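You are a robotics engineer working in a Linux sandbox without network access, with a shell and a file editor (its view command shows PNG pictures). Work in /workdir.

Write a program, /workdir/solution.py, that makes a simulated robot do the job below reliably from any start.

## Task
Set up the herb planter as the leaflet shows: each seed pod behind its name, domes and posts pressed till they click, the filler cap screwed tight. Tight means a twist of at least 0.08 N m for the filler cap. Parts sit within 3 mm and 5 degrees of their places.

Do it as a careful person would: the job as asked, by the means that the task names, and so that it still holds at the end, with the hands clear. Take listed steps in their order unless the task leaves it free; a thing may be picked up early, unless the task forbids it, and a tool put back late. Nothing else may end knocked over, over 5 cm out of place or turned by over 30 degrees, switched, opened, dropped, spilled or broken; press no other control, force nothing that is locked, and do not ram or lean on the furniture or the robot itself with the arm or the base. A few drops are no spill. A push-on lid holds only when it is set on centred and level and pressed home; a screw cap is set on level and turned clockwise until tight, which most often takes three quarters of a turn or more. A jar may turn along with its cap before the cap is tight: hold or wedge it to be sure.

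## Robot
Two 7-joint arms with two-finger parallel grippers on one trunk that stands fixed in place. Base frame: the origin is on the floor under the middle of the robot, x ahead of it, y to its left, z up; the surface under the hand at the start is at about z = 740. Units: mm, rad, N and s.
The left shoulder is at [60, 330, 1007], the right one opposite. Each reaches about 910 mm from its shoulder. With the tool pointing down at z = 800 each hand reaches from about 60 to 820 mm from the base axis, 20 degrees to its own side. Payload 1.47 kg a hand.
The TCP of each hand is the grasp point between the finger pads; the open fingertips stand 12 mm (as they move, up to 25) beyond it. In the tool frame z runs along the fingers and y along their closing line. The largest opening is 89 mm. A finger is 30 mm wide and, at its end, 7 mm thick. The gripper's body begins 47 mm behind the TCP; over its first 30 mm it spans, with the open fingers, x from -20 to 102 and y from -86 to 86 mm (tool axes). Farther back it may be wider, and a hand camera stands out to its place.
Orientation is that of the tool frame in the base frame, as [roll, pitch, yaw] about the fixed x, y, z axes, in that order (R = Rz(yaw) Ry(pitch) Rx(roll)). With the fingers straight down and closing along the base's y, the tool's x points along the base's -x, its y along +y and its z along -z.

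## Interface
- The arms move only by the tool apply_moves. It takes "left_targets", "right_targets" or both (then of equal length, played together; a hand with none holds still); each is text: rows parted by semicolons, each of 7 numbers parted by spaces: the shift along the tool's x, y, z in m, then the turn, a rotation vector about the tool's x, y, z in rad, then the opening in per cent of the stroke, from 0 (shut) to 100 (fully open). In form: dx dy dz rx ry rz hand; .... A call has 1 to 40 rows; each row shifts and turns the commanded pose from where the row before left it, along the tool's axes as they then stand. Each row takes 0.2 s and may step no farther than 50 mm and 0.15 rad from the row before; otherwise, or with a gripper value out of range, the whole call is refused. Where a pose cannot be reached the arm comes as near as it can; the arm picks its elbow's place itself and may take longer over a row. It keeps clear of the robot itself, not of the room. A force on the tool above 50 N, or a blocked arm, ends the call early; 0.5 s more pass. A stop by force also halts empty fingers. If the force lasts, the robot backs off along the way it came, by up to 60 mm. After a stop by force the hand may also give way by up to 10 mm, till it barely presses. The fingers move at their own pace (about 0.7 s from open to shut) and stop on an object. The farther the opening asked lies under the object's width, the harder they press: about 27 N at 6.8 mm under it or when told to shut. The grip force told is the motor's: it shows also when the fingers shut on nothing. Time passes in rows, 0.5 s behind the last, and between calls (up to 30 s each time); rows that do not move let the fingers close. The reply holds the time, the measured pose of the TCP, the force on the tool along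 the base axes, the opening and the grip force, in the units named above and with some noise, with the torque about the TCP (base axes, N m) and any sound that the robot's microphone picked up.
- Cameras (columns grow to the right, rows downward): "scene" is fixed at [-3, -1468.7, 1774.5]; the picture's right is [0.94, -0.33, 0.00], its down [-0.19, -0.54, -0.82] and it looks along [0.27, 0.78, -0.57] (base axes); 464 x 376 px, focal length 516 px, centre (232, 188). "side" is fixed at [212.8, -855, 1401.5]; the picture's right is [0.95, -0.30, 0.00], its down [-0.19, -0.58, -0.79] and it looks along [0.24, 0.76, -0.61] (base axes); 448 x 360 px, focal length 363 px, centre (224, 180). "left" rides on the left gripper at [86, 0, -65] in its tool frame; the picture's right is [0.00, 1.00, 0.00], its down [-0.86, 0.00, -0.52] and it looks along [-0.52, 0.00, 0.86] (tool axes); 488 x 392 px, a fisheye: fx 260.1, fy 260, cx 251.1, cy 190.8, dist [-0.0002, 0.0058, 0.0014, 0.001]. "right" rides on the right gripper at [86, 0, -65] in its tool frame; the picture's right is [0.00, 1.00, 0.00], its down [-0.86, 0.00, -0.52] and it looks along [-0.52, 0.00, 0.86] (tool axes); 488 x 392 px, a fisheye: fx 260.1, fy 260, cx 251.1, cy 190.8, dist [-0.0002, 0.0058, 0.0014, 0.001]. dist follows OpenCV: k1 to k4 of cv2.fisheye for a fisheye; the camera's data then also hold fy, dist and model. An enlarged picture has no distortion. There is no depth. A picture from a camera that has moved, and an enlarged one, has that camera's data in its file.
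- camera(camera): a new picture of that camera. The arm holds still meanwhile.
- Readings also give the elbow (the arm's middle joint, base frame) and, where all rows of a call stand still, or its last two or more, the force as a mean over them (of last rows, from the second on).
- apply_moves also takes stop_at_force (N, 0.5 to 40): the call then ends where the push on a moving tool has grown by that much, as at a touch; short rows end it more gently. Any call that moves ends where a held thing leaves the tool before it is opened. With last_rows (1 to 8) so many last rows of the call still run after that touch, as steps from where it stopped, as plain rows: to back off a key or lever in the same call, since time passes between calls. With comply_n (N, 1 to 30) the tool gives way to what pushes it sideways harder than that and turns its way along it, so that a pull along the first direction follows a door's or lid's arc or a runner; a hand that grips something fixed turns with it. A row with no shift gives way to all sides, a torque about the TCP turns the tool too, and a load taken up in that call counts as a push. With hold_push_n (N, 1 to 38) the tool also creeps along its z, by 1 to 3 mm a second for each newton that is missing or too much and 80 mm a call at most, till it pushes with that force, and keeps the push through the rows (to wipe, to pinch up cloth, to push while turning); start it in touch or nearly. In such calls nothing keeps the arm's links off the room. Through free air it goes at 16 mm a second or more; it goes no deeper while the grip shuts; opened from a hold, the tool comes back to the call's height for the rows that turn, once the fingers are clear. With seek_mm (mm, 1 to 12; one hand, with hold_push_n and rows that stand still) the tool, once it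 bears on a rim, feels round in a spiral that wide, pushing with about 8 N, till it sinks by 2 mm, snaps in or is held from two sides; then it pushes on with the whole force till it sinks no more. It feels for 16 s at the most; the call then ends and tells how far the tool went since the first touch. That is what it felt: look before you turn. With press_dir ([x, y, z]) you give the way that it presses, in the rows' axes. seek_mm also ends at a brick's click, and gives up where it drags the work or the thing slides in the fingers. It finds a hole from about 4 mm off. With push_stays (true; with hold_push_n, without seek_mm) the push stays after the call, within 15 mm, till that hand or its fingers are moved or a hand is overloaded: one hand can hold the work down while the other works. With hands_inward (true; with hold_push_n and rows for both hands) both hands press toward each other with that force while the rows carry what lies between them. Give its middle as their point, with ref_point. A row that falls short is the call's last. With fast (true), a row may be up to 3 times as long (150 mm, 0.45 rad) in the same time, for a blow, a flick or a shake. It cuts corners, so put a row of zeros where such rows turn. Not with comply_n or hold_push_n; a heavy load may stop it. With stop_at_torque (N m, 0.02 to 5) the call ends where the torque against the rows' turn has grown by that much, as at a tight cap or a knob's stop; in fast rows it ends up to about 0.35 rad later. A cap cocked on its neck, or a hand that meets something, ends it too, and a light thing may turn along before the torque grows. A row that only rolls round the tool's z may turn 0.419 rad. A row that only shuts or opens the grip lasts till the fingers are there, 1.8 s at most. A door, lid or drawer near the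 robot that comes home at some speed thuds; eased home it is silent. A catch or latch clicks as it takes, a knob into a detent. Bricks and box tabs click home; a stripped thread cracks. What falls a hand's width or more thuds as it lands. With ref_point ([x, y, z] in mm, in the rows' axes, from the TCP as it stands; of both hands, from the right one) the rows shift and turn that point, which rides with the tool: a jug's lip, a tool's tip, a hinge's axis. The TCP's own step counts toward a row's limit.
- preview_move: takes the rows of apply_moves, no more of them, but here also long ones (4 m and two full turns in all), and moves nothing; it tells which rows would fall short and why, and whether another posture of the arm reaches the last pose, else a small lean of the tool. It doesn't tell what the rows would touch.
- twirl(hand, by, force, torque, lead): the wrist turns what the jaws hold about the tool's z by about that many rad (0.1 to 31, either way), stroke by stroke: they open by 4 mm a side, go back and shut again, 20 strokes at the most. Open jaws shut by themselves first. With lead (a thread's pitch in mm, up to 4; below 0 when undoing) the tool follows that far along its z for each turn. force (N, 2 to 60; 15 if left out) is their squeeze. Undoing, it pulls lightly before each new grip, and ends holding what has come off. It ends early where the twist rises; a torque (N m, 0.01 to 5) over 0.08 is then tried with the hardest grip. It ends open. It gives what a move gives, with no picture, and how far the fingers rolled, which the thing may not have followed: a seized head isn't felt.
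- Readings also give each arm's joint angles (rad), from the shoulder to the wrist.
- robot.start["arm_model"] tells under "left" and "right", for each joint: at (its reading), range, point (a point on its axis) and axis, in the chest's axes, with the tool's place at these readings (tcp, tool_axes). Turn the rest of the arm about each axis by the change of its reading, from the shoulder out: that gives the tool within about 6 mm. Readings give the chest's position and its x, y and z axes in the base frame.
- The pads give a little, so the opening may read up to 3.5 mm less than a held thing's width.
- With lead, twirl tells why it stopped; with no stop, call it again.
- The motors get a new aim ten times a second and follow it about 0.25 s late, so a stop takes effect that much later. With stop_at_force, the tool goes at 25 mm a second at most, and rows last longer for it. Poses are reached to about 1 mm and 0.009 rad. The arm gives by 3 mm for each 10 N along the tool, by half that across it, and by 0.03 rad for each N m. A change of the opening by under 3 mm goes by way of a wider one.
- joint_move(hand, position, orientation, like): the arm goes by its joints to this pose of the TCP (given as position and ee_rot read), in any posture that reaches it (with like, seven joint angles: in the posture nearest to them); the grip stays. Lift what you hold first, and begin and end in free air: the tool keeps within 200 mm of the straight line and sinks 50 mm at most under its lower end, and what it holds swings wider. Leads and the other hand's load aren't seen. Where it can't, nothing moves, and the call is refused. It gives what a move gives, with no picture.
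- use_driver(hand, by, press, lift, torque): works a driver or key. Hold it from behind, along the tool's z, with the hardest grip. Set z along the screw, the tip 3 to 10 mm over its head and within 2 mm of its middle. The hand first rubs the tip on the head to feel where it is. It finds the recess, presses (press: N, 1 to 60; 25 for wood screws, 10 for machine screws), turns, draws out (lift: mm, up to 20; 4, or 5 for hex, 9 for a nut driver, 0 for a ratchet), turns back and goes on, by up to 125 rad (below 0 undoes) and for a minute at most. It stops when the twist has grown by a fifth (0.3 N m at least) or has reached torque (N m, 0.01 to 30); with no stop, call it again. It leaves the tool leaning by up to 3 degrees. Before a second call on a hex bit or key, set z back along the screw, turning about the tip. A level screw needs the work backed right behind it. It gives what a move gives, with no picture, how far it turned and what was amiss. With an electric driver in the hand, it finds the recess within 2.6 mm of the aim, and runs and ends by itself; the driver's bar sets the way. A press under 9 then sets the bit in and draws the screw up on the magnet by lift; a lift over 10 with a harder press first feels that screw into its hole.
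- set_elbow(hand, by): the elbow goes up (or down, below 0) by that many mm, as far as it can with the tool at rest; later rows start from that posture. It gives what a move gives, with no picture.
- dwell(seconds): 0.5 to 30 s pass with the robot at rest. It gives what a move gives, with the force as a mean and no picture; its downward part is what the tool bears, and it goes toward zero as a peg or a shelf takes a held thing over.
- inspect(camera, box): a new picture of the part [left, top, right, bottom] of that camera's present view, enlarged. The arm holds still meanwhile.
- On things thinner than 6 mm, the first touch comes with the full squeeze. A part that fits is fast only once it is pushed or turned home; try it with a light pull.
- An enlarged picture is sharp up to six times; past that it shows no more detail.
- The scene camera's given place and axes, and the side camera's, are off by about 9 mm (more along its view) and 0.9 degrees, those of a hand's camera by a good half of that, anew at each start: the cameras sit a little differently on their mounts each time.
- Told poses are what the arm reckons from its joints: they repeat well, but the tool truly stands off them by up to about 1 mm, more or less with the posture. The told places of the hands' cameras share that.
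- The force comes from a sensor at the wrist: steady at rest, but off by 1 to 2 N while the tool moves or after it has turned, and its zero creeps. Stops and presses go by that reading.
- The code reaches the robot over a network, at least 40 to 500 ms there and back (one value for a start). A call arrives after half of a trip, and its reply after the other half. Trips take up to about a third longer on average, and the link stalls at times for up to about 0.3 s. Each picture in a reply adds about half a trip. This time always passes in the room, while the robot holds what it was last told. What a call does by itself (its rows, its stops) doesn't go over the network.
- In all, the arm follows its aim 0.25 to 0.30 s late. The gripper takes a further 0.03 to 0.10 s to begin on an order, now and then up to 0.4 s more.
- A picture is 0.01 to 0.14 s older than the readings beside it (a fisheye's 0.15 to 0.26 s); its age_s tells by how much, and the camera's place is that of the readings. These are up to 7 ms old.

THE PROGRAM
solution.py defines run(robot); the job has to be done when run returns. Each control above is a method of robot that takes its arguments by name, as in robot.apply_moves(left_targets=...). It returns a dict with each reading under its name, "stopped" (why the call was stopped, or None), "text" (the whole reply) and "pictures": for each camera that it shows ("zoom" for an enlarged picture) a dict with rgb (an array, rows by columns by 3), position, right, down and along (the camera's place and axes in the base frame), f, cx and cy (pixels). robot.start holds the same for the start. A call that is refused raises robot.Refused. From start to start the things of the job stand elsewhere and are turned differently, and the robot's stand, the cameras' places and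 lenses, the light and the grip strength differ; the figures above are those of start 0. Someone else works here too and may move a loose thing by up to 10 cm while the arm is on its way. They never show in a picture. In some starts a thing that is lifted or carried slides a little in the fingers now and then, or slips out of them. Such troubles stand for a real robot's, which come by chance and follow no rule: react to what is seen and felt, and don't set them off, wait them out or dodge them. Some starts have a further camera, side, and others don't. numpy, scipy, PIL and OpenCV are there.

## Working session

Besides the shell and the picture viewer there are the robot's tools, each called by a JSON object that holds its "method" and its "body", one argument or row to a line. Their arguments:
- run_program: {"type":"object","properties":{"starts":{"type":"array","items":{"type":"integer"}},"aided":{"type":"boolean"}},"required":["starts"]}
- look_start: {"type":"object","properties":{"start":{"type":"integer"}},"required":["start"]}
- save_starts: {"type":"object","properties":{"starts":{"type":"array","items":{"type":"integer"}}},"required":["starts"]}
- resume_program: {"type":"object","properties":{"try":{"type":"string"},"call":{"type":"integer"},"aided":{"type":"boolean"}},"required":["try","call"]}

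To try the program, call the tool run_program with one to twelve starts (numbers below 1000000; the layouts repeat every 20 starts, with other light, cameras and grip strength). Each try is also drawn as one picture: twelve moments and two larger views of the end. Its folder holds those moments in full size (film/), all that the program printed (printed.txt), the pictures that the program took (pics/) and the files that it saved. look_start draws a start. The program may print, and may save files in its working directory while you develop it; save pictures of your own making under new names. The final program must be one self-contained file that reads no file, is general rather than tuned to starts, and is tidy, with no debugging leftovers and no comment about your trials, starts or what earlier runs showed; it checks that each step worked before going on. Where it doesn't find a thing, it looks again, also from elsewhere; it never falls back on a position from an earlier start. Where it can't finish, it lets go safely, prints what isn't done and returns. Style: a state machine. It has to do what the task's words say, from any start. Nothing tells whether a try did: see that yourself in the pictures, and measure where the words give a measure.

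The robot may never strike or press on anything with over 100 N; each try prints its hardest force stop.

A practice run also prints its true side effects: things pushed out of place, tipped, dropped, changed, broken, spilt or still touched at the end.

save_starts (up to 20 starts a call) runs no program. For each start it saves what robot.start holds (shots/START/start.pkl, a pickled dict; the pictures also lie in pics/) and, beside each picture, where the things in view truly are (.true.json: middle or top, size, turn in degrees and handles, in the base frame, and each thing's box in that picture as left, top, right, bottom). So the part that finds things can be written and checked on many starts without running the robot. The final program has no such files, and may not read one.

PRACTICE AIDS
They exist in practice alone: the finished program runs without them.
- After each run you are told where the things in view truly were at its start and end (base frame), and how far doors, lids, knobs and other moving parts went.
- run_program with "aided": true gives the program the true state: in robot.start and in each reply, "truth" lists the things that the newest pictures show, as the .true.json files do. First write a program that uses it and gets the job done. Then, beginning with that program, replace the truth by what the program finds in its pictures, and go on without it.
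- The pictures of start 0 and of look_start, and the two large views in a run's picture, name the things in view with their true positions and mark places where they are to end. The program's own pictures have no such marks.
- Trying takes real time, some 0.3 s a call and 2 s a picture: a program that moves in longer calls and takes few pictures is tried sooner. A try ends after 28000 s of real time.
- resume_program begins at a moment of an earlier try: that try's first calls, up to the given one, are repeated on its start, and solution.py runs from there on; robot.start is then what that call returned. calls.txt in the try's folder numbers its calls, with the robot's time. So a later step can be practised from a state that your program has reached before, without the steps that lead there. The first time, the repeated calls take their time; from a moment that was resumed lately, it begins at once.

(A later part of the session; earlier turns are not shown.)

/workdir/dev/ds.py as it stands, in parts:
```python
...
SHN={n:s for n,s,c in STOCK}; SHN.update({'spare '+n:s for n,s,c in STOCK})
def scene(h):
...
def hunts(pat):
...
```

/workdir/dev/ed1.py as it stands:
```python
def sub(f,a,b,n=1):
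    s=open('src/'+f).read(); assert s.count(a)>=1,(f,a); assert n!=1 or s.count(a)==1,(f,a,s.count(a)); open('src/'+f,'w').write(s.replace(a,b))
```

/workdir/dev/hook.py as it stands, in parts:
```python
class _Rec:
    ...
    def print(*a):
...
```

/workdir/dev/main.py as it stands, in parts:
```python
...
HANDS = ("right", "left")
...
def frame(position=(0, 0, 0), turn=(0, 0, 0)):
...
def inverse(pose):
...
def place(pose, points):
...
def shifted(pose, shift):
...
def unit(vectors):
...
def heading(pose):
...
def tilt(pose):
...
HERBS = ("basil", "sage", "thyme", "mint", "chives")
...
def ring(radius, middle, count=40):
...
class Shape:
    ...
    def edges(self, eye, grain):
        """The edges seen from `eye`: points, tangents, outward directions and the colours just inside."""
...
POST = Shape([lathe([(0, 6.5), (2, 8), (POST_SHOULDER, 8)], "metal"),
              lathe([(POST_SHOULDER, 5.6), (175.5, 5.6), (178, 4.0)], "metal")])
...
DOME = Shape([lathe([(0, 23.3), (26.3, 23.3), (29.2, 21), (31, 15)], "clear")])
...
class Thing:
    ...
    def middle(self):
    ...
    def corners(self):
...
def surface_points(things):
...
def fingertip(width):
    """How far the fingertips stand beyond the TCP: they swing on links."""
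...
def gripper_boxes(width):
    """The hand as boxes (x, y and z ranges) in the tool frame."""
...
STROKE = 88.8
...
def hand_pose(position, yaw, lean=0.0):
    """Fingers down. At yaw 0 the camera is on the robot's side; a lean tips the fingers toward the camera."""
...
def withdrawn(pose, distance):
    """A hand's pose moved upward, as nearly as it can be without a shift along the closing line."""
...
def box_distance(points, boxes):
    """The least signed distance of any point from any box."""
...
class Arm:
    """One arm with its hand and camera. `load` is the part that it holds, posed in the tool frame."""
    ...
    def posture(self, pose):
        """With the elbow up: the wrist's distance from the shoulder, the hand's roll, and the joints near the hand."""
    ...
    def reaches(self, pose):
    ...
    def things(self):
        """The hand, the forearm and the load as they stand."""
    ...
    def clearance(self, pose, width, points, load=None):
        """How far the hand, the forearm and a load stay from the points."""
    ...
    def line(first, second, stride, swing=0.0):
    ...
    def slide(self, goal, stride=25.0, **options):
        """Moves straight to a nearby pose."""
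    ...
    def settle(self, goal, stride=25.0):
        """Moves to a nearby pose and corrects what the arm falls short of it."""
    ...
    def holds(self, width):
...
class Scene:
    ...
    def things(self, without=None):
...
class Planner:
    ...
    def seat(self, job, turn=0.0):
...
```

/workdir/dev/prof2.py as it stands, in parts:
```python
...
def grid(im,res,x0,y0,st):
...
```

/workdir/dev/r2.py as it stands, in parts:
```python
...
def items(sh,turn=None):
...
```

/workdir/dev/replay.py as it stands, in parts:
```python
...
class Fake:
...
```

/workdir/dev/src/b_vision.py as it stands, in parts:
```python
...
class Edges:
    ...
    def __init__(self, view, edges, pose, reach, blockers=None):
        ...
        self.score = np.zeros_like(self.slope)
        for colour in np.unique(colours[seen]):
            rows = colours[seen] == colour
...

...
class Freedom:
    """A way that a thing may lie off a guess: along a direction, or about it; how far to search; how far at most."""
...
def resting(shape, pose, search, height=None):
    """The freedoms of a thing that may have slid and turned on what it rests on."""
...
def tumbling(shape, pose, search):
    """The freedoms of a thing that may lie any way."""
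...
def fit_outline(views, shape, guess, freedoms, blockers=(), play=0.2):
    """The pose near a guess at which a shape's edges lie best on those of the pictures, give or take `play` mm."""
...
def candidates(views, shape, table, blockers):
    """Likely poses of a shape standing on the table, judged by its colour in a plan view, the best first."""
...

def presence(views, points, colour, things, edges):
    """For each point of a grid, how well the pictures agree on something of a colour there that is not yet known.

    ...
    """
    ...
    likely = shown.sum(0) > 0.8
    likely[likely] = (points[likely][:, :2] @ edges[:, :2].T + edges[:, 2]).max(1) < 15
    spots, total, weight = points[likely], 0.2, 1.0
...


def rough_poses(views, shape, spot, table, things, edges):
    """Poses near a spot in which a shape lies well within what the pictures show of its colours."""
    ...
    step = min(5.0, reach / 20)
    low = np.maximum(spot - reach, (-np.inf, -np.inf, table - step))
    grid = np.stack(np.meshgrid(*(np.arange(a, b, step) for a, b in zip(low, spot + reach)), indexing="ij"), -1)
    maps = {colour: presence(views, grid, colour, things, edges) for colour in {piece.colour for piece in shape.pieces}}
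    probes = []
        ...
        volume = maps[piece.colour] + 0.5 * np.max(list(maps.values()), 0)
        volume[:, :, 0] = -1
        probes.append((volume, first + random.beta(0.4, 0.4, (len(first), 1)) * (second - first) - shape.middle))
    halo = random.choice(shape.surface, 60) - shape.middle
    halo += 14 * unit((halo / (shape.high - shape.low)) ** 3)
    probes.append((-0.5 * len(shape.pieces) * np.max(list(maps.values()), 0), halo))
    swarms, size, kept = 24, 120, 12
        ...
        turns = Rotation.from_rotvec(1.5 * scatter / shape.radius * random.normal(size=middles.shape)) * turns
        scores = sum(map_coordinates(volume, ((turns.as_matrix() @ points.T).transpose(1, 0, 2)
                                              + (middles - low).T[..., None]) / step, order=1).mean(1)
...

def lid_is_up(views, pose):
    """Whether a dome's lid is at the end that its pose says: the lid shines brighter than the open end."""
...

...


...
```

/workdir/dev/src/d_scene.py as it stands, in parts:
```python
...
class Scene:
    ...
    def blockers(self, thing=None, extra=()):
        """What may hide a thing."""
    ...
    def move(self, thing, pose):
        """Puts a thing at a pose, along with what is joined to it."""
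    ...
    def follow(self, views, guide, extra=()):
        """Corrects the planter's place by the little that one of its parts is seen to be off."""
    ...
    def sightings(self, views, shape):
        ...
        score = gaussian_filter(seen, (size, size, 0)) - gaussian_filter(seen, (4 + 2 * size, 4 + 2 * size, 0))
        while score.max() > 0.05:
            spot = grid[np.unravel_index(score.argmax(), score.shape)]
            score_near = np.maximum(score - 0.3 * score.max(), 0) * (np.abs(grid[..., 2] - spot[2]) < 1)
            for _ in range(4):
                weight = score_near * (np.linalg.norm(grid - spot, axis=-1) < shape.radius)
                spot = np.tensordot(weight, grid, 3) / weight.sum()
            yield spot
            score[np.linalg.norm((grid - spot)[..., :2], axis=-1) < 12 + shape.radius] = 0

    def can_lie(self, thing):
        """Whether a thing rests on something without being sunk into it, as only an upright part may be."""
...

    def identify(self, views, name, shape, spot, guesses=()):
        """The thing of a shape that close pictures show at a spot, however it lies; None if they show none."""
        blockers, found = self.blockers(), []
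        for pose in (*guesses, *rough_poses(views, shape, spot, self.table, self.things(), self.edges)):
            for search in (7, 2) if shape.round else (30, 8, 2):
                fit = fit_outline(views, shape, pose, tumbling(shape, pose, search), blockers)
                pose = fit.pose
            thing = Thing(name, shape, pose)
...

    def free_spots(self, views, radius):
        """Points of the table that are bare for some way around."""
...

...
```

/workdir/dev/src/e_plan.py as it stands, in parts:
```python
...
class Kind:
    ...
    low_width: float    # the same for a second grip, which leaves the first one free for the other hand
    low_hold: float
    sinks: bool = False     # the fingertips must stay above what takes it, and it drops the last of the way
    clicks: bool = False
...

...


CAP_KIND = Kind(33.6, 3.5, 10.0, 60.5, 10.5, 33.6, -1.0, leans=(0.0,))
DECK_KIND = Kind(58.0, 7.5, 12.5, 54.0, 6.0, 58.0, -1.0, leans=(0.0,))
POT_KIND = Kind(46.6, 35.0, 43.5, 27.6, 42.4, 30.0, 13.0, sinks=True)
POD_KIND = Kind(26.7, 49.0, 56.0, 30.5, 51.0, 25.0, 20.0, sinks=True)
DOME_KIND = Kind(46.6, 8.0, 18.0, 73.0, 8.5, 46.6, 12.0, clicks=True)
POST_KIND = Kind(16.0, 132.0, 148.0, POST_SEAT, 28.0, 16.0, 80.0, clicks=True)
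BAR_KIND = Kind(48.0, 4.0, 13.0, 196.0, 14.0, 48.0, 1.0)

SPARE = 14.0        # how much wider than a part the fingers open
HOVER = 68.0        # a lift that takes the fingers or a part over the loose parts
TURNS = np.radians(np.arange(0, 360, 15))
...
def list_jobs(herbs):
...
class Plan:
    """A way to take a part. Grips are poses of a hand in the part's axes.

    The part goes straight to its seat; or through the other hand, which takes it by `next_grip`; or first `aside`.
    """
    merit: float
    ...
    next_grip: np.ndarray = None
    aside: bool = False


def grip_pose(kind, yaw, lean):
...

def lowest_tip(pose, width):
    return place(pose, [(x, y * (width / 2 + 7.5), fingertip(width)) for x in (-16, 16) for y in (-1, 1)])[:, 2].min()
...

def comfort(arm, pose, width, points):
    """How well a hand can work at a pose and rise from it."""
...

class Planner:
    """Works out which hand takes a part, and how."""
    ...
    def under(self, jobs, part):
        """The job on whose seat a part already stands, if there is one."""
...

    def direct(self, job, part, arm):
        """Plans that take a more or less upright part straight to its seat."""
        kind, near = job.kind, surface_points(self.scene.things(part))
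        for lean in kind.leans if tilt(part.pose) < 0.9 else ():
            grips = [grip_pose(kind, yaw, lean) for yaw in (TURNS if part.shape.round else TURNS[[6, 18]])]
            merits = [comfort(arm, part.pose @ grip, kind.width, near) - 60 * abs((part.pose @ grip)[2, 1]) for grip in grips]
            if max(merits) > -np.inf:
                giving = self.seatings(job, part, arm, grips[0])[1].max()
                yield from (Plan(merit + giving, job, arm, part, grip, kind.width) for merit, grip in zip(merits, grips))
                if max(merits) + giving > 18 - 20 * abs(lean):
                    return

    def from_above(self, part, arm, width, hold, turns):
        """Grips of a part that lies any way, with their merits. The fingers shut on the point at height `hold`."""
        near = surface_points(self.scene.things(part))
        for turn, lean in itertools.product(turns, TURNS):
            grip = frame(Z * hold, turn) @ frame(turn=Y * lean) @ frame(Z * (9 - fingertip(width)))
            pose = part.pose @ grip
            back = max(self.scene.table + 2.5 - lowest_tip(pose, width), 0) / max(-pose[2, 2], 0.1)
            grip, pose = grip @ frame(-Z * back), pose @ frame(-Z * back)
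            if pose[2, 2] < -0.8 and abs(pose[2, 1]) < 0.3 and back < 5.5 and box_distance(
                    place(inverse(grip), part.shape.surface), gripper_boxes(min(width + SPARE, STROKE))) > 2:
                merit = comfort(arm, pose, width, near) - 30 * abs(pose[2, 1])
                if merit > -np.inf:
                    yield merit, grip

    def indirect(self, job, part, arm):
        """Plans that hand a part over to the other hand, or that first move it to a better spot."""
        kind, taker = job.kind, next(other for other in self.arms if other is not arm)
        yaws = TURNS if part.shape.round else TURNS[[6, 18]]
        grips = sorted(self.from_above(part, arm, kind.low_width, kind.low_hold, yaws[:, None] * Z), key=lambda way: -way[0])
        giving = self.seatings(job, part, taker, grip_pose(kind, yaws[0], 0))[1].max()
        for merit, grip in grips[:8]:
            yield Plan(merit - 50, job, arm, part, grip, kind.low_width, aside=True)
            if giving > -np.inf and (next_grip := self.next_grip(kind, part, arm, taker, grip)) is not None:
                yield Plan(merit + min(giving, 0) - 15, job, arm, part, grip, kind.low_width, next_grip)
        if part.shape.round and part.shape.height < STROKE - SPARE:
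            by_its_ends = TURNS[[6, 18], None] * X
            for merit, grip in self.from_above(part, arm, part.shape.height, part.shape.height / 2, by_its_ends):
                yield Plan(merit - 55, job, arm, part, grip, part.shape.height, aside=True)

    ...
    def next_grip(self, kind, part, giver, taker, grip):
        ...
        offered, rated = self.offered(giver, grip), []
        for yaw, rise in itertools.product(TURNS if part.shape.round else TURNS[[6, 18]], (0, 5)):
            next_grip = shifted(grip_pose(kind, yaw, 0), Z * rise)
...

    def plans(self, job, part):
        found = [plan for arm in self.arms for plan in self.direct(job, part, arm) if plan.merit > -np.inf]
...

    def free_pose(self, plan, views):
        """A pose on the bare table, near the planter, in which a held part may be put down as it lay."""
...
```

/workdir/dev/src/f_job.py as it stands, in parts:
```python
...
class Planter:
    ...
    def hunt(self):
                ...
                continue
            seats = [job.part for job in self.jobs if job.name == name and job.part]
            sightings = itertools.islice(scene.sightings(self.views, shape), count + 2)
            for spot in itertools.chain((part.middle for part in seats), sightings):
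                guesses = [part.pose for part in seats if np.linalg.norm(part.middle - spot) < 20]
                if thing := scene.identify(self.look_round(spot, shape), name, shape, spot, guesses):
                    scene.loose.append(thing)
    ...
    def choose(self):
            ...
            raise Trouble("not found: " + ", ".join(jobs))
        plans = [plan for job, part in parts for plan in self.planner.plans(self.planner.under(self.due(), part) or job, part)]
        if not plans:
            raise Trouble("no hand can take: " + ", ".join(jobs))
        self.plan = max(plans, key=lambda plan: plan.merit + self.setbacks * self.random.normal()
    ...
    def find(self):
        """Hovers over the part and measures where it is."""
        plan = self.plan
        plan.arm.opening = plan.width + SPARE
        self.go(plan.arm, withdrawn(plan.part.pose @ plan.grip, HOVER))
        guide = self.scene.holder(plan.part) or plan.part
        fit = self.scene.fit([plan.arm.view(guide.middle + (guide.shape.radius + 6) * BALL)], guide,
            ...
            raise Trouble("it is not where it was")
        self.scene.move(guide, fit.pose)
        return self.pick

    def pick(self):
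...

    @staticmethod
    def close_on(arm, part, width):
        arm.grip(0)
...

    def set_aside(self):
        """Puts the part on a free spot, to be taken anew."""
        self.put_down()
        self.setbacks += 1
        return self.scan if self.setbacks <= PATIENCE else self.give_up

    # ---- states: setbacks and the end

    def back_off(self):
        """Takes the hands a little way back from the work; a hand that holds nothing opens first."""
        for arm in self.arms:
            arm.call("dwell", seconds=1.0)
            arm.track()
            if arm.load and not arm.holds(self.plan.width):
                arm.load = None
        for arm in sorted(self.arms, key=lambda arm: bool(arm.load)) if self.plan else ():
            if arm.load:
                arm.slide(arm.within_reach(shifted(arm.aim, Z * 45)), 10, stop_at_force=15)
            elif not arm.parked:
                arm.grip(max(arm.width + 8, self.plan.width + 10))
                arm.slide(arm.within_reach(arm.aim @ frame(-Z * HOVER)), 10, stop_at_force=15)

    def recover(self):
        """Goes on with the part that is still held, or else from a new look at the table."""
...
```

View /workdir/dev/v.png

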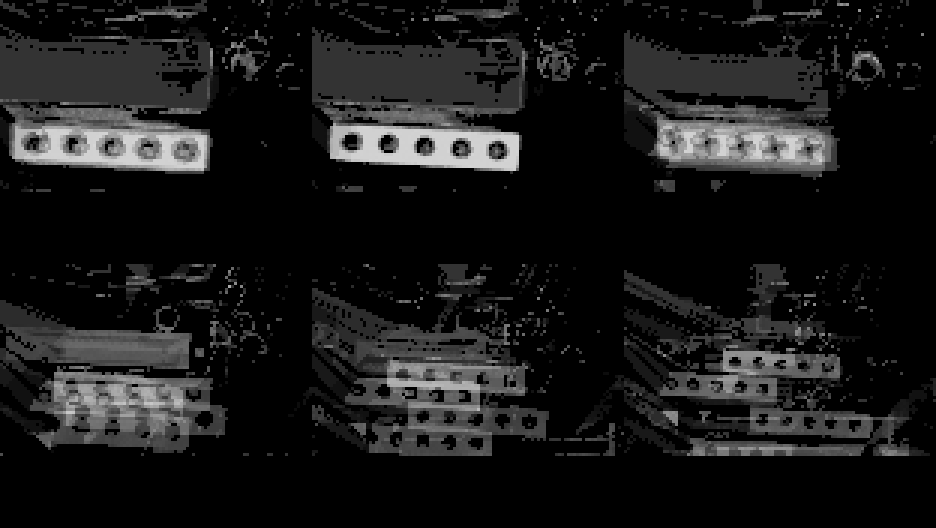

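```bash
cd /workdir/dev && sed -i '/^g=np.stack/,$d; /^ims=/,$d' t7.py; for y in -40 -90; do sed -i "s/spot=np.array(\[395,[-0-9]*,749.\])/spot=np.array([395,$y,749.])/" t7.py; python t7.py | head -6 | cut -c1-170; done
```

```text
[394.26 -26.12 749.94] [-0.07 -1.    0.  ] [0. 0. 1.] q 0.78 1062 [393.22 -31.41 748.16] [-0.06 -1.    0.  ] [0. 0. 1.]
[394.26 -26.12 749.94] [-0.07 -1.    0.  ] [-0.  0. -1.] q 0.60 644 [392.84 -31.87 747.33] [-0.06 -1.   -0.  ] [ 0.07 -0.   -1.  ]
[412.73 -27.78 748.39] [-0.19 -0.98  0.  ] [-0.02  0.    1.  ] q 0.78 1062 [393.22 -31.41 748.16] [-0.06 -1.    0.  ] [0. 0. 1.]
[412.73 -27.78 748.39] [-0.19 -0.98  0.  ] [ 0.02 -0.   -1.  ] q 0.62 640 [392.95 -29.87 747.35] [-0.06 -1.   -0.  ] [ 0.07 -0.   -1.  ]
[456.76  10.98 749.09] [-0.46 -0.89 -0.01] [-0.01  0.    1.  ] q 0.27 482 [477.59 -10.46 744.26] [-0.73 -0.68  0.03] [-0.02  0.07  1.  ]
[456.76  10.98 749.09] [-0.46 -0.89 -0.01] [ 0.01 -0.   -1.  ] q 0.15 274 [482.76  -7.56 753.74] [-0.67 -0.75  0.04] [ 0.09 -0.14 -0.99]
[402.77 -26.64 748.48] [-0.13 -0.99  0.  ] [0. 0. 1.] q 0.78 1062 [393.22 -31.41 748.16] [-0.06 -1.    0.  ] [0. 0. 1.]
[402.77 -26.64 748.48] [-0.13 -0.99  0.  ] [-0.  0. -1.] q 0.62 641 [392.95 -29.88 747.35] [-0.06 -1.   -0.  ] [ 0.07 -0.   -1.  ]
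[ 456.43 -131.27  753.2 ] [-0.4   0.92 -0.02] [-0.01  0.02  1.  ] q 0.15 787 [ 466.51 -129.88  755.16] [-0.51  0.86 -0.04] [-0.14 -0.04  0.99]
[ 456.43 -131.27  753.2 ] [-0.4   0.92 -0.02] [ 0.01 -0.02 -1.  ] q 0.18 480 [ 467.58 -128.7   756.41] [-0.51  0.86 -0.02] [-0.17 -0.12 -0.98]
[475.66 -66.48 767.93] [-0.5   0.85 -0.13] [ 0.07 -0.1  -0.99] q 0.15 359 [493.81 -55.96 782.73] [-0.43  0.88 -0.19] [ 0.09 -0.16 -0.98]
[475.66 -66.48 767.93] [-0.5   0.85 -0.13] [-0.07  0.1   0.99] q 0.14 514 [483.03 -65.21 778.76] [-0.34  0.93 -0.14] [-0.24  0.06  0.97]
```

```bash
cd /workdir/dev && cat > e.py <<'E'
from ed1 import sub
sub('b_vision.py','''        volume[:, :, 0] = -1
''','')
sub('b_vision.py','''        scores = sum(map_coordinates(volume, ((turns''','''        middles[:, 2] = np.maximum(middles[:, 2], table - (turns.as_matrix()[:, 2] @ (shape.points - shape.middle).T).min(1))
        scores = sum(map_coordinates(volume, ((turns''')
sub('b_vision.py','table - step))','table - 0.01))')
E
python e.py;  for y in -40 -90 -140; do sed -i "s/spot=np.array(\[395,[-0-9]*,749.\])/spot=np.array([395,$y,749.])/" t7.py; python t7.py | awk 'NR%2==1' | head -3 | cut -c1-170; done
```

```text
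[456.8  -73.3  846.85] [ 0.81 -0.59  0.  ] [0. 0. 1.] q 0.10 1101 [461.55 -92.81 846.57] [ 0.78 -0.62 -0.04] [ 0.03 -0.03  1.  ]
[456.8  -73.3  846.85] [-0.44  0.7  -0.56] [ 0.73 -0.08 -0.67] q 0.16 516 [456.11 -74.56 850.93] [-0.49  0.63 -0.6 ] [ 0.73 -0.07 -0.67]
[443.43  15.24 752.54] [-0.37 -0.93 -0.03] [-0.01 -0.03  1.  ] q 0.22 681 [441.98  17.09 749.95] [-0.43 -0.9  -0.01] [-0.06  0.01  1.  ]
[393.55 -24.11 748.15] [-0.06 -1.    0.  ] [0. 0. 1.] q 0.78 1062 [393.22 -31.41 748.16] [-0.06 -1.    0.  ] [0. 0. 1.]
[456.9  -73.78 846.9 ] [-0.44  0.7  -0.56] [ 0.73 -0.08 -0.67] q 0.15 515 [455.72 -75.07 851.03] [-0.49  0.63 -0.6 ] [ 0.74 -0.05 -0.67]
[ 410.69 -107.04  854.81] [-0.11  0.73 -0.68] [ 0.3  -0.63 -0.72] q 0.13 672 [420.32 -97.88 857.67] [-0.19  0.63 -0.75] [ 0.47 -0.62 -0.63]
[ 466.65 -106.69  854.36] [-0.84  0.54  0.  ] [0. 0. 1.] q 0.11 1116 [ 450.51 -127.25  834.18] [-0.89  0.46  0.01] [-0.   -0.02  1.  ]
[ 466.65 -106.69  854.36] [-0.54  0.52 -0.67] [-0.66  0.24  0.72] q 0.19 806 [ 487.26 -109.25  822.82] [-0.37  0.64 -0.67] [-0.86  0.04  0.52]
[ 380.79 -116.24  847.37] [ 0.15  0.88 -0.45] [ 0.99 -0.17  0.  ] q 0.19 733 [ 416.78 -144.04  831.4 ] [ 0.41  0.78 -0.47] [ 0.91 -0.41  0.11]
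```

```bash
cd /workdir/dev && cat > e.py <<'E'
from ed1 import sub
sub('b_vision.py','''presence(views, grid, colour, things, edges) for''','''presence(views, grid, colour, things, edges) ** 2 for''')
sub('d_scene.py','''        blockers, found = self.blockers(), []
''','''        blockers, found = self.blockers(), []
        if not shape.round:
            guesses = [*guesses, *(pose for height in (0, 30, 60, 105)
                                   for pose in itertools.islice(candidates(views, shape, self.table + height, blockers), 1))]
''')
E
python e.py;  for y in -40 -90 -140; do sed -i "s/spot=np.array(\[395,[-0-9]*,749.\])/spot=np.array([395,$y,749.])/" t7.py; python t7.py | awk 'NR%2==1' | head -2 | cut -c1-170; done; export OMP_NUM_THREADS=1 OPENBLAS_NUM_THREADS=1; (python t11.py '017_start2[13]' > a.log 2>&1 & python t11.py '017_start2[04]' > b.log 2>&1; wait); cat a.log b.log | sed 's/array//g; s/np.float64//g'
```

```text
[394.13 -25.09 749.89] [-0.07 -1.    0.  ] [0. 0. 1.] q 0.78 1062 [393.22 -31.41 748.16] [-0.06 -1.    0.  ] [0. 0. 1.]
[462.97 -67.82 848.49] [-0.47  0.65 -0.6 ] [ 0.68 -0.16 -0.71] q 0.15 498 [461.51 -77.05 869.7 ] [-0.52  0.65 -0.56] [ 0.72 -0.02 -0.69]
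[ 465.9  -105.28  854.75] [ 0.84 -0.54  0.  ] [0. 0. 1.] q 0.11 1124 [ 451.48 -120.65  826.41] [ 0.91 -0.41 -0.03] [ 0.01 -0.06  1.  ]
[ 465.9  -105.28  854.75] [-0.54  0.51 -0.67] [ 0.65 -0.25 -0.71] q 0.13 575 [452.75 -92.5  824.83] [-0.65  0.48 -0.59] [ 0.64 -0.07 -0.76]
[ 466.11 -105.12  854.82] [ 0.84 -0.54  0.  ] [0. 0. 1.] q 0.11 1116 [ 452.02 -121.43  829.25] [ 0.91 -0.42 -0.05] [ 0.05 -0.01  1.  ]
[ 466.11 -105.12  854.82] [-0.54  0.51 -0.67] [ 0.65 -0.25 -0.71] q 0.15 568 [458.69 -96.42 831.37] [-0.65  0.47 -0.59] [ 0.65 -0.05 -0.76]
21 97 net pot old (([492., 132., 837.]), 0.0) new None 7s
21 154 net pot old (([431., 397., 758.]), 1.32) new (([431., 397., 758.]), 1.33, (0.94)) 7s
21 210 sage pod old (([ 559., -172.,  753.]), 1.49) new (([ 559., -172.,  753.]), 1.49, (0.87)) 4s
21 259 sage pod old (([ 559., -172.,  753.]), 1.48) new (([ 559., -172.,  753.]), 1.48, (0.83)) 4s
21 390 sage pod old (([872., 195., 845.]), 2.29) new None 4s
23 93 net pot old (([680., 338., 767.]), 0.0) new (([680., 338., 767.]), 0.0, (0.77)) 9s
23 151 net pot old (([514., 111., 767.]), 0.0) new (([514., 111., 767.]), 0.0, (0.89)) 9s
23 208 mint pod old (([ 536., -180.,  803.]), 0.06) new None 11s
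23 248 thyme pod old (([ 597., -209.,  832.]), 0.0) new (([ 597., -209.,  832.]), 0.0, (0.87)) 14s
20 70 filler cap old (([ 497., -204.,  808.]), 0.01) new (([ 497., -204.,  808.]), 0.01, (0.94)) 18s
20 188 dome old (([ 388., -207.,  756.]), 0.0) new (([ 388., -207.,  756.]), 0.0, (0.94)) 13s
20 251 dome old (([ 425., -389.,  756.]), 0.0) new (([ 425., -389.,  756.]), 0.0, (0.75)) 13s
24 72 filler cap old (([ 545., -280.,  807.]), 0.02) new (([ 545., -280.,  807.]), 0.02, (0.83)) 17s
24 147 net pot old (([395., 177., 767.]), 0.0) new (([395., 177., 767.]), 0.0, (0.97)) 10s
24 290 dome old (([ 380., -536.,  755.]), 0.0) new (([ 380., -537.,  755.]), 0.0, (0.65)) 13s
```

```bash
cd /workdir/dev && sed -n '/^def rough_poses/,/^def lid_is_up/p' src/b_vision.py && cat > t12.py <<'E'
# how near the rough poses come to the known pose, over seeds and variants
from ds import *
import time,re
src=open('src/b_vision.py').read(); body=src[src.index('def rough_poses'):src.index('def lid_is_up')]
V={'now':body,'nosq':body.replace(' ** 2 for colour',' for colour'),'nohalo':body.replace('-0.5 * len','-0.0 * len'),'both':body.replace(' ** 2 for colour',' for colour').replace('-0.5 * len','-0.0 * len')}
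for h in hunts(sys.argv[1]):
    for c in h['close']:
        if c['found'] is None or c['name'] in('post','dome','filler cap') or c['k'] in(390,259): continue
        sc,vs=scene(c); shape=SHN[c['name']]; f=c['found']; out=[]
        for n,b in V.items():
            g=dict(main.__dict__); exec(b,g); P=g['rough_poses'](vs,shape,c['spot'],sc.table,sc.things(),sc.edges)
            ends=[(0,0,0),(0,0,shape.height)]
            out.append('%s %.0f'%(n,min(np.linalg.norm(place(p,ends)-place(f,ends),axis=1).max() for p in P)))
        print(h['run'][-2:],c['k'],c['name'],*out,flush=True)
E
export OMP_NUM_THREADS=1 OPENBLAS_NUM_THREADS=1; (python t12.py '017_start2[14]' > a.log 2>&1 & python t12.py '017_start23' > b.log 2>&1; wait); cat a.log b.log
```

```text
def rough_poses(views, shape, spot, table, things, edges):
    """Poses near a spot in which a shape lies well within what the pictures show of its colours."""
    random = np.random.default_rng(0)
    reach = 1.3 * shape.radius + 22
    step = min(5.0, reach / 20)
    low = np.maximum(spot - reach, (-np.inf, -np.inf, table - 0.01))
    grid = np.stack(np.meshgrid(*(np.arange(a, b, step) for a, b in zip(low, spot + reach)), indexing="ij"), -1)
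    maps = {colour: presence(views, grid, colour, things, edges) ** 2 for colour in {piece.colour for piece in shape.pieces}}
    probes = []
    for piece in shape.pieces:
        first, second = random.choice(piece.points, (2, 120 // len(shape.pieces)))
        volume = maps[piece.colour] + 0.5 * np.max(list(maps.values()), 0)
        probes.append((volume, first + random.beta(0.4, 0.4, (len(first), 1)) * (second - first) - shape.middle))
    halo = random.choice(shape.surface, 60) - shape.middle
    halo += 14 * unit((halo / (shape.high - shape.low)) ** 3)
    probes.append((-0.5 * len(shape.pieces) * np.max(list(maps.values()), 0), halo))
    swarms, size, kept = 24, 120, 12
    middles = spot + random.normal(0, shape.radius * np.array([0.35, 0.35, 0.1]), (swarms * size, 3))
    turns = Rotation.from_quat(random.normal(size=(20 * len(middles), 4)))
    heights = np.abs(turns.as_matrix()[:, 2]) @ (shape.high - shape.low)
    turns = turns[np.sort(np.argsort(heights ** 3 * random.random(len(heights)))[:len(middles)])]
    for spread in (0, *np.geomspace(0.25 * shape.radius, 0.5, 25)):
        scatter = spread * random.random((len(middles), 1)) * (np.arange(len(middles))[:, None] % size >= kept)
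        middles = middles + scatter * random.normal(size=middles.shape)
        turns = Rotation.from_rotvec(1.5 * scatter / shape.radius * random.normal(size=middles.shape)) * turns
        middles[:, 2] = np.maximum(middles[:, 2], table - (turns.as_matrix()[:, 2] @ (shape.points - shape.middle).T).min(1))
        scores = sum(map_coordinates(volume, ((turns.as_matrix() @ points.T).transpose(1, 0, 2)
                                              + (middles - low).T[..., None]) / step, order=1).mean(1)
                     for volume, points in probes)
        best = np.argsort(-scores.reshape(swarms, size))[:, :kept] + size * np.arange(swarms)[:, None]
        best = np.tile(best, size // kept).ravel()
        middles, turns, scores = middles[best], turns[best], scores[best]
    found = [frame(middles[best], turns[best].as_rotvec()) for best in size * np.argsort(-scores[::size])]
    level = [frame(found[0][:3, 3], Z * heading(found[0]))]
    if shape.height < 2 * shape.high[0] and shape.round:
        level += [level[0] @ frame(turn=Z * yaw) @ frame(turn=Y * math.pi / 2) for yaw in np.arange(7) * math.pi / 7]
    poses = []
    for middle, flip in itertools.product(level + found, (0, math.pi)):
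        pose = middle @ frame(turn=flip * Y) @ frame(-shape.middle)
        if all(pose[:3, 2] @ other[:3, 2] < 0.93 or np.linalg.norm(place(pose - other, shape.middle)) > 10 for other in poses):
            poses.append(pose)
    return poses[:2 * len(level) + 10]


def lid_is_up(views, pose):
21 97 net pot now 31 nosq 12 nohalo 12 both 12
21 154 net pot now 2 nosq 2 nohalo 2 both 2
21 210 sage pod now 1 nosq 1 nohalo 1 both 1
24 147 net pot now 1 nosq 1 nohalo 1 both 2
23 93 net pot now 11 nosq 29 nohalo 14 both 27
23 151 net pot now 2 nosq 1 nohalo 20 both 1
23 208 mint pod now 36 nosq 17 nohalo 36 both 36
23 248 thyme pod now 0 nosq 0 nohalo 1 both 1
```

```bash
cd /workdir/dev && cat > e.py <<'E'
from ed1 import sub
sub('b_vision.py','''presence(views, grid, colour, things, edges) ** 2 for''','''presence(views, grid, colour, things, edges) for''')
sub('d_scene.py','''        if not shape.round:
            guesses = [*guesses, *(pose for height in (0, 30, 60, 105)
                                   for pose in itertools.islice(candidates(views, shape, self.table + height, blockers), 1))]
        for pose in (*guesses, *rough''','''        standing = [pose for height in ((0, 65) if shape.round else (0, 30, 65, 105)) if shape is not POST
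                    for pose in itertools.islice(candidates(views, shape, self.table + height, blockers), 12)
                    if np.hypot(*(pose[:2, 3] - spot[:2])) < max(30, 0.7 * shape.radius)]
        for pose in (*guesses, *standing[:8], *rough''')
sub('f_job.py','''            seats = [job.part for job in self.jobs if job.name == name and job.part]
            sightings = itertools.islice(scene.sightings(self.views, shape), count + 2)
            for spot in itertools.chain((part.middle for part in seats), sightings):
                guesses = [part.pose for part in seats if np.linalg.norm(part.middle - spot) < 20]
''','''            released = [job.part.middle for job in self.due() if job.name == name and job.part]
            for spot in itertools.chain(released, itertools.islice(scene.sightings(self.views, shape), count + 3)):
                guesses = [seat for seat in map(self.planner.seat, self.due()) if np.hypot(*(seat[:2, 3] - spot[:2])) < 30]
''')
E
python e.py; export OMP_NUM_THREADS=1 OPENBLAS_NUM_THREADS=1; (python t11.py '017_start2[14]' > a.log 2>&1 & python t11.py '017_start2[03]' > b.log 2>&1; wait); cat a.log b.log | sed 's/array//g; s/np.float64//g' | cut -c1-130
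```

```text
21 97 net pot old (([492., 132., 837.]), 0.0) new (([492., 132., 837.]), 0.01, (0.86)) 8s
21 154 net pot old (([431., 397., 758.]), 1.32) new (([431., 397., 758.]), 1.32, (0.94)) 9s
21 210 sage pod old (([ 559., -172.,  753.]), 1.49) new (([ 559., -172.,  753.]), 1.49, (0.87)) 4s
21 259 sage pod old (([ 559., -172.,  753.]), 1.48) new (([ 559., -172.,  753.]), 1.48, (0.83)) 4s
21 390 sage pod old (([872., 195., 845.]), 2.29) new None 2s
24 72 filler cap old (([ 545., -280.,  807.]), 0.02) new (([ 545., -280.,  807.]), 0.02, (0.83)) 13s
24 147 net pot old (([395., 177., 767.]), 0.0) new (([395., 177., 767.]), 0.0, (0.97)) 6s
24 290 dome old (([ 380., -536.,  755.]), 0.0) new (([ 381., -536.,  755.]), 0.0, (0.69)) 10s
20 70 filler cap old (([ 497., -204.,  808.]), 0.01) new (([ 497., -204.,  808.]), 0.01, (0.94)) 15s
20 188 dome old (([ 388., -207.,  756.]), 0.0) new (([ 388., -207.,  756.]), 0.0, (0.95)) 13s
20 251 dome old (([ 425., -389.,  756.]), 0.0) new (([ 425., -389.,  756.]), 0.0, (0.78)) 10s
23 93 net pot old (([680., 338., 767.]), 0.0) new (([680., 338., 767.]), 0.0, (0.76)) 7s
23 151 net pot old (([514., 111., 767.]), 0.0) new (([514., 111., 767.]), 0.0, (0.89)) 9s
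23 208 mint pod old (([ 536., -180.,  803.]), 0.06) new (([ 536., -180.,  803.]), 0.07, (0.87)) 13s
23 248 thyme pod old (([ 597., -209.,  832.]), 0.0) new (([ 597., -209.,  832.]), 0.0, (0.87)) 7s
```

```bash
cd /workdir/dev && cat > e.py <<'E'
from ed1 import sub
# scene
s=open('src/d_scene.py').read()
a=s.index('    def can_lie('); b=s.index('    def free_spots(')
s=s[:a]+'''    def gaps(self, points, without=None):
        """How far each point is from the table and the things on it; below zero inside them."""
        gaps = points[:, 2] - self.table
        for other in self.things(without):
            local = place(inverse(other.pose), points)
            for piece in other.shape.pieces:
                gaps = np.minimum(gaps, (local @ piece.planes[:, :3].T + piece.planes[:, 3]).max(1))
        return gaps

    def can_lie(self, thing):
        """Whether a thing rests on something without being sunk into it, as only an upright part may be."""
        gaps = self.gaps(surface_points([thing]))
        return (gaps.min() < 6 and thing.corners[:, 2].min() > self.table - 4
                and (tilt(thing.pose) < 0.5 or np.mean(gaps < -2.5) < 0.12)
                and all(np.linalg.norm(other.middle - thing.middle) > 12 for other in self.things() if other.shape is thing.shape))

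    def identify(self, views, name, shape, spot, guesses=()):
        """The thing of a shape that close pictures show at a spot, however it lies; None if they show none."""
        blockers, fits = self.blockers(), []
        standing = [pose for height in ((0, 65) if shape.round else (0, 30, 65, 105)) if shape is not POST
                    for pose in itertools.islice(candidates(views, shape, self.table + height, blockers), 12)
                    if np.hypot(*(pose[:2, 3] - spot[:2])) < max(30, 0.7 * shape.radius)]
        for pose in (*guesses, *standing[:8], *rough_poses(views, shape, spot, self.table, self.things(), self.edges)):
            for search in (7, 2) if shape.round else (30, 8, 2):
                fit = fit_outline(views, shape, pose, tumbling(shape, pose, search), blockers)
                pose = fit.pose
            if fit.quality > 0.5 and self.can_lie(Thing(name, shape, pose)) and (shape is not DOME or lid_is_up(views, pose)):
                fits.append(fit)
        if not fits:
            return None
        best = max(fits, key=lambda fit: fit.support)
        thing = Thing(name, shape, best.pose)
        if tilt(thing.pose) < 0.15:
            level = frame(thing.middle, Z * heading(thing.pose)) @ frame(-shape.middle)
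            fit = fit_outline(views, shape, level, [*resting(shape, level, 3), Freedom(Z, 2)], blockers)
            if fit.quality > best.quality - 0.08:
                thing.pose = fit.pose
                thing.pose[2, 3] = self.table if fit.pose[2, 3] < self.table + 3 else fit.pose[2, 3]
                return thing
        if shape.round:
            thing.pose = thing.pose @ frame(turn=Z * math.atan2(thing.pose[2, 1], thing.pose[2, 0]))
        return thing

'''+s[b:]
open('src/d_scene.py','w').write(s)
sub('d_scene.py','''            score_near = np.maximum(score - 0.3 * score.max(), 0) * (np.abs(grid[..., 2] - spot[2]) < 1)
            for _ in range(4):
                weight = score_near * (''','''            peaks = np.maximum(score - 0.3 * score.max(), 0) * (np.abs(grid[..., 2] - spot[2]) < 1)
            for _ in range(4):
                weight = peaks * (''')
sub('d_scene.py','''        while score.max() > 0.05:
            spot = grid[''','''        while score.max() > 0.05:
            spot = peak = grid[''')
sub('d_scene.py','''            score[np.linalg.norm((grid - spot)[..., :2], axis=-1) < 12 + shape.radius] = 0
''','''            for centre in (peak, spot):
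                score[np.linalg.norm((grid - centre)[..., :2], axis=-1) < 12 + 0.7 * shape.radius] = 0
''')
sub('b_vision.py','''def presence(''','''def overhang(edges, points):
    """How far each point lies beyond the table's edges; below zero within them."""
    return (points[:, :2] @ edges[:, :2].T + edges[:, 2]).max(1)


def presence(''')
sub('b_vision.py','(points[likely][:, :2] @ edges[:, :2].T + edges[:, 2]).max(1) < 15','overhang(edges, points[likely]) < 15')
# plans
sub('e_plan.py','''    low_hold: float
''','''    low_holds: tuple
''')
sub('e_plan.py','33.6, -1.0, leans','33.6, (-3.0,), leans')
sub('e_plan.py','58.0, -1.0, leans','58.0, (-1.0,), leans')
sub('e_plan.py','30.0, 13.0, sinks','30.0, (13.0,), sinks')
sub('e_plan.py','25.0, 20.0, sinks','25.0, (20.0,), sinks')
sub('e_plan.py','46.6, 12.0, clicks','46.6, (12.0,), clicks')
sub('e_plan.py','16.0, 80.0, clicks','16.0, (80.0, 45.0, 12.0, 150.0), clicks')
sub('e_plan.py','48.0, 1.0)','48.0, (1.0,))')
sub('e_plan.py','''    The part goes straight to its seat; or through the other hand, which takes it by `next_grip`; or first `aside`.
''','''    The part goes straight to its seat; or through the other hand, which takes it by `next_grip`; or first `aside`;
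    or the shut fingers only `drag` it into the open.
''')
sub('e_plan.py','''    aside: bool = False
''','''    aside: bool = False
    drag: np.ndarray = None
''')
s=open('src/e_plan.py').read()
a=s.index('def comfort('); b=s.index('class Planner')
s=s[:a]+'''def elbow_room(arm, pose, width, points):
    """How much wider than a part the fingers best open, and the room that they then have."""
    for spare in (SPARE, 10.0, 6.0):
        room = arm.clearance(pose, width + spare, points)
        if room > 3:
            break
    return spare, room


def comfort(arm, pose, width, points, least=-np.inf):
    """How well a hand can work at a pose and rise from it; not at all with less room than `least`."""
    raised = shifted(pose, Z * HOVER)
    if not (arm.reaches(pose) and arm.reaches(raised)):
        return -np.inf
    spare, room = elbow_room(arm, pose, width, points)
    if room < least:
        return -np.inf
    span, roll, _ = arm.posture(raised)
    return (min(room, 12) - 8 * max(3 - room, 0) - 2 * (SPARE - spare)
            - 0.1 * max(span - 590, 0) - 0.5 * roll ** 2 - 10 * (math.pi - tilt(pose)))


'''+s[b:]
a=s.index('    def direct('); b=s.index('    @staticmethod\n    def offered')
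s=s[:a]+'''    def direct(self, job, part, arm):
        """Plans that take a more or less upright part straight to its seat."""
        kind, near = job.kind, surface_points(self.scene.things(part))
        for lean, rise in [*((lean, 0) for lean in kind.leans), (0, 4)] if tilt(part.pose) < 0.9 else ():
            grips = [shifted(grip_pose(kind, yaw, lean), Z * rise) for yaw in grip_yaws(part)]
            merits = [comfort(arm, part.pose @ grip, kind.width, near, TIGHT) - 60 * abs((part.pose @ grip)[2, 1]) - 3 * rise
                      if lowest_tip(part.pose @ grip, kind.width) > self.scene.table + 1 else -np.inf for grip in grips]
            if max(merits) > -np.inf:
                giving = self.seatings(job, part, arm, grips[0])[1].max()
                yield from (Plan(merit + giving, job, arm, part, grip, kind.width) for merit, grip in zip(merits, grips))
                if max(merits) + giving > 18 - 20 * abs(lean):
                    return

    def from_above(self, part, arm, width, holds, turns, offsets=(0,)):
        """Grips of a part that lies any way, the best first. The fingers shut on a point at one of the heights `holds`."""
        near, found = surface_points(self.scene.things(part)), []
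        for hold, turn, lean, offset in itertools.product(holds, turns, TURNS, offsets):
            grip = frame(Z * hold, turn) @ frame(turn=Y * lean) @ frame((offset, 0, 9 - fingertip(width)))
            pose = part.pose @ grip
            if pose[2, 2] > -0.8 or abs(pose[2, 1]) > 0.3:
                continue
            least = max(self.scene.table + 2.5 - lowest_tip(pose, width), 0) / -pose[2, 2]
            for back in (back for back in (least, least + 4) if back < 5.5):
                merit = comfort(arm, pose @ frame(-Z * back), width, near, TIGHT)
                if merit > -np.inf and box_distance(place(frame(Z * back) @ inverse(grip), part.shape.surface),
                                                    gripper_boxes(min(width + SPARE, STROKE))) > 2:
                    merit -= 30 * abs(pose[2, 1]) + 0.5 * abs(offset) + 3 * holds.index(hold)
                    found.append((merit, grip @ frame(-Z * back)))
                    break
        return sorted(found, key=lambda way: -way[0])

    def indirect(self, job, part, arm):
        """Plans that hand a part over to the other hand, or that first move it to a better spot."""
        kind, taker, yaws = job.kind, next(other for other in self.arms if other is not arm), grip_yaws(part)
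        giving = self.seatings(job, part, taker, grip_pose(kind, yaws[0], 0))[1].max()
        for merit, grip in self.from_above(part, arm, kind.low_width, kind.low_holds, yaws[:, None] * Z)[:12]:
            yield Plan(merit - 50, job, arm, part, grip, kind.low_width, aside=True)
            if giving > -np.inf and (next_grip := self.next_grip(kind, part, arm, taker, grip)) is not None:
                yield Plan(merit + min(giving, 0) - 15, job, arm, part, grip, kind.low_width, next_grip)
        height = part.shape.height
        if part.shape.round and height < STROKE - SPARE:
            for merit, grip in self.from_above(part, arm, height, (height / 2,), TURNS[[6, 18], None] * X, (0, -8, 8)):
                yield Plan(merit - 55, job, arm, part, grip, height, aside=True)

    def way_out(self, job, part):
        """The shortest drag to a spot where a part can be taken. A part that would roll goes along its axis."""
        scene, pose, points = self.scene, part.pose, surface_points([part])
        core = points[points[:, 2] > points[:, 2].min() + 5]
        tightest = min(scene.gaps(core, part).min(), 0) - 2
        if part.shape.round and abs(pose[2, 2]) < 0.7:
            ways = [side * unit(pose[:3, 2] * (1, 1, 0)) for side in (1, -1)]
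        else:
            ways = list(ring(1, 0, 8) @ scene.tank.pose[:3, :3].T)
        best, longer = None, 0
        for length in range(10, 260, 10):
            ways = [way for way in ways if scene.gaps(core + length * way, part).min() > tightest
                    and overhang(scene.edges, points + length * way).max() < max(overhang(scene.edges, points).max(), -5)]
            if best is not None:
                return best + 10 * unit(best) * any(way @ unit(best) > 0.99 for way in ways)
            for way in ways if length in (20, 40, 70, 100, 140, 190, 240) else ():
                part.pose = shifted(pose, length * way)
                merit = max((plan.merit for plan in self.takings(job, part)), default=-np.inf)
                part.pose = pose
                if merit > (-np.inf if best is None else longer):
                    best, longer = length * way, merit
        return None

    def drags(self, job, part):
        """Plans that press the shut fingers on a hemmed-in part and drag it into the open."""
        if (drag := self.way_out(job, part)) is None:
            return
        near, points = surface_points(self.scene.things(part)), surface_points([part])
        top = points[np.linalg.norm((points - part.middle)[:, :2], axis=1) < 19, 2].max()
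        for arm, yaw, offset in itertools.product(self.arms, TURNS, (0, -8, 8)):
            pose = hand_pose((*part.middle[:2], top), yaw) @ frame((offset, 0, -fingertip(0)))
            merit = min(comfort(arm, shifted(pose, share * drag), -6, near, TIGHT) for share in (0, 0.5, 1))
            yield Plan(merit - 0.5 * abs(offset) - 60, job, arm, part, inverse(part.pose) @ pose, 0.0, drag=drag)

'''+s[b:]
a=s.index('    def plans('); b=s.index('    def free_pose')
s=s[:a]+'''    def takings(self, job, part):
        found = [plan for arm in self.arms for plan in self.direct(job, part, arm) if plan.merit > -np.inf]
        if max((plan.merit for plan in found), default=-np.inf) < -15:
            found += [plan for arm in self.arms for plan in self.indirect(job, part, arm)]
        return found

'''+s[b:]
open('src/e_plan.py','w').write(s)
sub('e_plan.py','''HOVER = 68.0 ''','''TIGHT = 1.0         # the least room that they need beside other things
HOVER = 68.0 ''')
sub('e_plan.py','''def lowest_tip(''','''def grip_yaws(part):
    return TURNS if part.shape.round else TURNS[[6, 18]]


def lowest_tip(''')
sub('e_plan.py','itertools.product(TURNS if part.shape.round else TURNS[[6, 18]], (0, 5))','itertools.product(grip_yaws(part), (0, 5))')
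# job
sub('f_job.py','''        plans = [plan for job, part in parts for plan in self.planner.plans(self.planner.under(self.due(), part) or job, part)]
        if not plans:
''','''        plans = [plan for job, part in parts for plan in self.planner.takings(self.planner.under(self.due(), part) or job, part)]
        if max((plan.merit for plan in plans), default=-np.inf) < -90 + 15 * self.setbacks:
            plans += [plan for job, part in parts for plan in self.planner.drags(job, part) if plan.merit > -np.inf]
        if not plans:
''')
sub('f_job.py','''        plan = self.plan
        plan.arm.opening = plan.width + SPARE
        self.go(plan.arm, withdrawn(plan.part.pose @ plan.grip, HOVER))
''','''        plan, goal = self.plan, self.plan.part.pose @ self.plan.grip
        spare, _ = elbow_room(plan.arm, goal, plan.width, surface_points(self.scene.things(plan.part)))
        plan.arm.opening = plan.width + spare
        self.go(plan.arm, withdrawn(goal, HOVER))
''')
sub('f_job.py','''        self.scene.move(guide, fit.pose)
        return self.pick
''','''        self.scene.move(guide, fit.pose)
        return self.pick if plan.drag is None else self.drag
''')
sub('f_job.py','''    def set_aside(self):
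        """Puts the part on a free spot, to be taken anew."""
        self.put_down()
        self.setbacks += 1
        return self.scan if self.setbacks <= PATIENCE else self.give_up
''','''    def set_aside(self):
        """Puts the part on a free spot, to be taken anew."""
        self.put_down()
        return self.start_over()

    def drag(self):
        """Presses the shut fingers lightly on the part and draws it into the open."""
        plan, arm = self.plan, self.plan.arm
        goal = plan.part.pose @ plan.grip
        arm.grip(0)
        arm.settle(shifted(goal, Z * 8), 10)
        arm.slide(shifted(goal, -Z * 4), 1.5, rest=1, stop_at_force=3)
        pressed = shifted(arm.aim, -Z * 2.5)
        arm.follow([pressed, *arm.line(pressed, shifted(pressed, plan.drag), 4), shifted(pressed, plan.drag + Z * 6)],
                   stop_at_force=22)
        arm.slide(shifted(arm.aim, Z * HOVER), 17)
        self.scene.loose.remove(plan.part)
        return self.start_over()

    def start_over(self):
        self.setbacks += 1
        return self.scan if self.setbacks <= PATIENCE else self.give_up
''')
E
python e.py; cat > t13.py <<'E'
# plans for the parts that the hunts found
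from ds import *
import time
want=[a.split(':') for a in sys.argv[1:]]
for run,k,*shift in want:
    for h in hunts(run):
        for c in h['close']:
            if c['k']!=int(k): continue
            R=Fake(run); arms=[Arm(R,s) for s in HANDS]; sc,vs=scene(c); name=c['name']; pose=c['found']
            if shift: name=shift[0]; pose=eval(shift[1])
            sc.loose=[t for t in sc.loose if not(shift and t.name==name and name!='post')]
            part=Thing(name,SHN[name],pose); sc.loose.append(part); pl=Planner(sc,arms)
            jobs=list_jobs(HERBS)
            for j in jobs: j.part=Thing(j.name,SHN[j.name],pl.seat(j))
            job=[j for j in jobs if j.name==name][0]
            t=time.time(); P=pl.takings(job,part); D=[p for p in pl.drags(job,part) if p.merit>-np.inf] if max([p.merit for p in P],default=-99)<-40 else []
            print(run,k,name,part.middle.round(),'%.0fs'%(time.time()-t))
            kinds={}
            for p in P+D:
                key=(p.arm.side,'drag' if p.drag is not None else 'aside' if p.aside else 'over' if p.next_grip is not None else 'direct')
                if key not in kinds or p.merit>kinds[key].merit: kinds[key]=p
            print('   ',*['%s %s %.0f %s;'%(*k,p.merit,'' if p.drag is None else p.drag.round()) for k,p in kinds.items()])
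E
python t13.py 017_start22:69 017_start27:69 017_start21:154 017_start21:210 017_start21:97 017_start23:248 '017_start26:292:deck:frame((337,-42,740),Z*0.14)' '017_start26:292:post:frame((555,0,748),Z*0.02)@frame(turn=-X*math.pi/2)'
```

```text
017_start22 69 filler cap [ 574. -513.  749.] 2s
    right aside -39 ;
017_start27 69 filler cap [ 582. -400.  749.] 7s
    right aside -38 ; right over -3 ;
017_start21 154 net pot [431. 397. 758.] 1s
    left aside -53 ; left over -20 ;
017_start21 210 sage pod [ 559. -172.  753.] 6s
    right aside -78 ; right drag -53 [29. -7. -0.];
017_start21 97 net pot [492. 132. 837.] 0s
    right direct 18 ; left direct 19 ;
017_start23 248 thyme pod [ 597. -209.  832.] 1s
    right direct 18 ; left direct 11 ;
017_start26 292 deck [337. -42. 748.] 0s
   
017_start26 292 post [553.  89. 748.] 7s
    right drag -85 [-1. 40.  0.]; left drag -85 [-1. 40.  0.];
```

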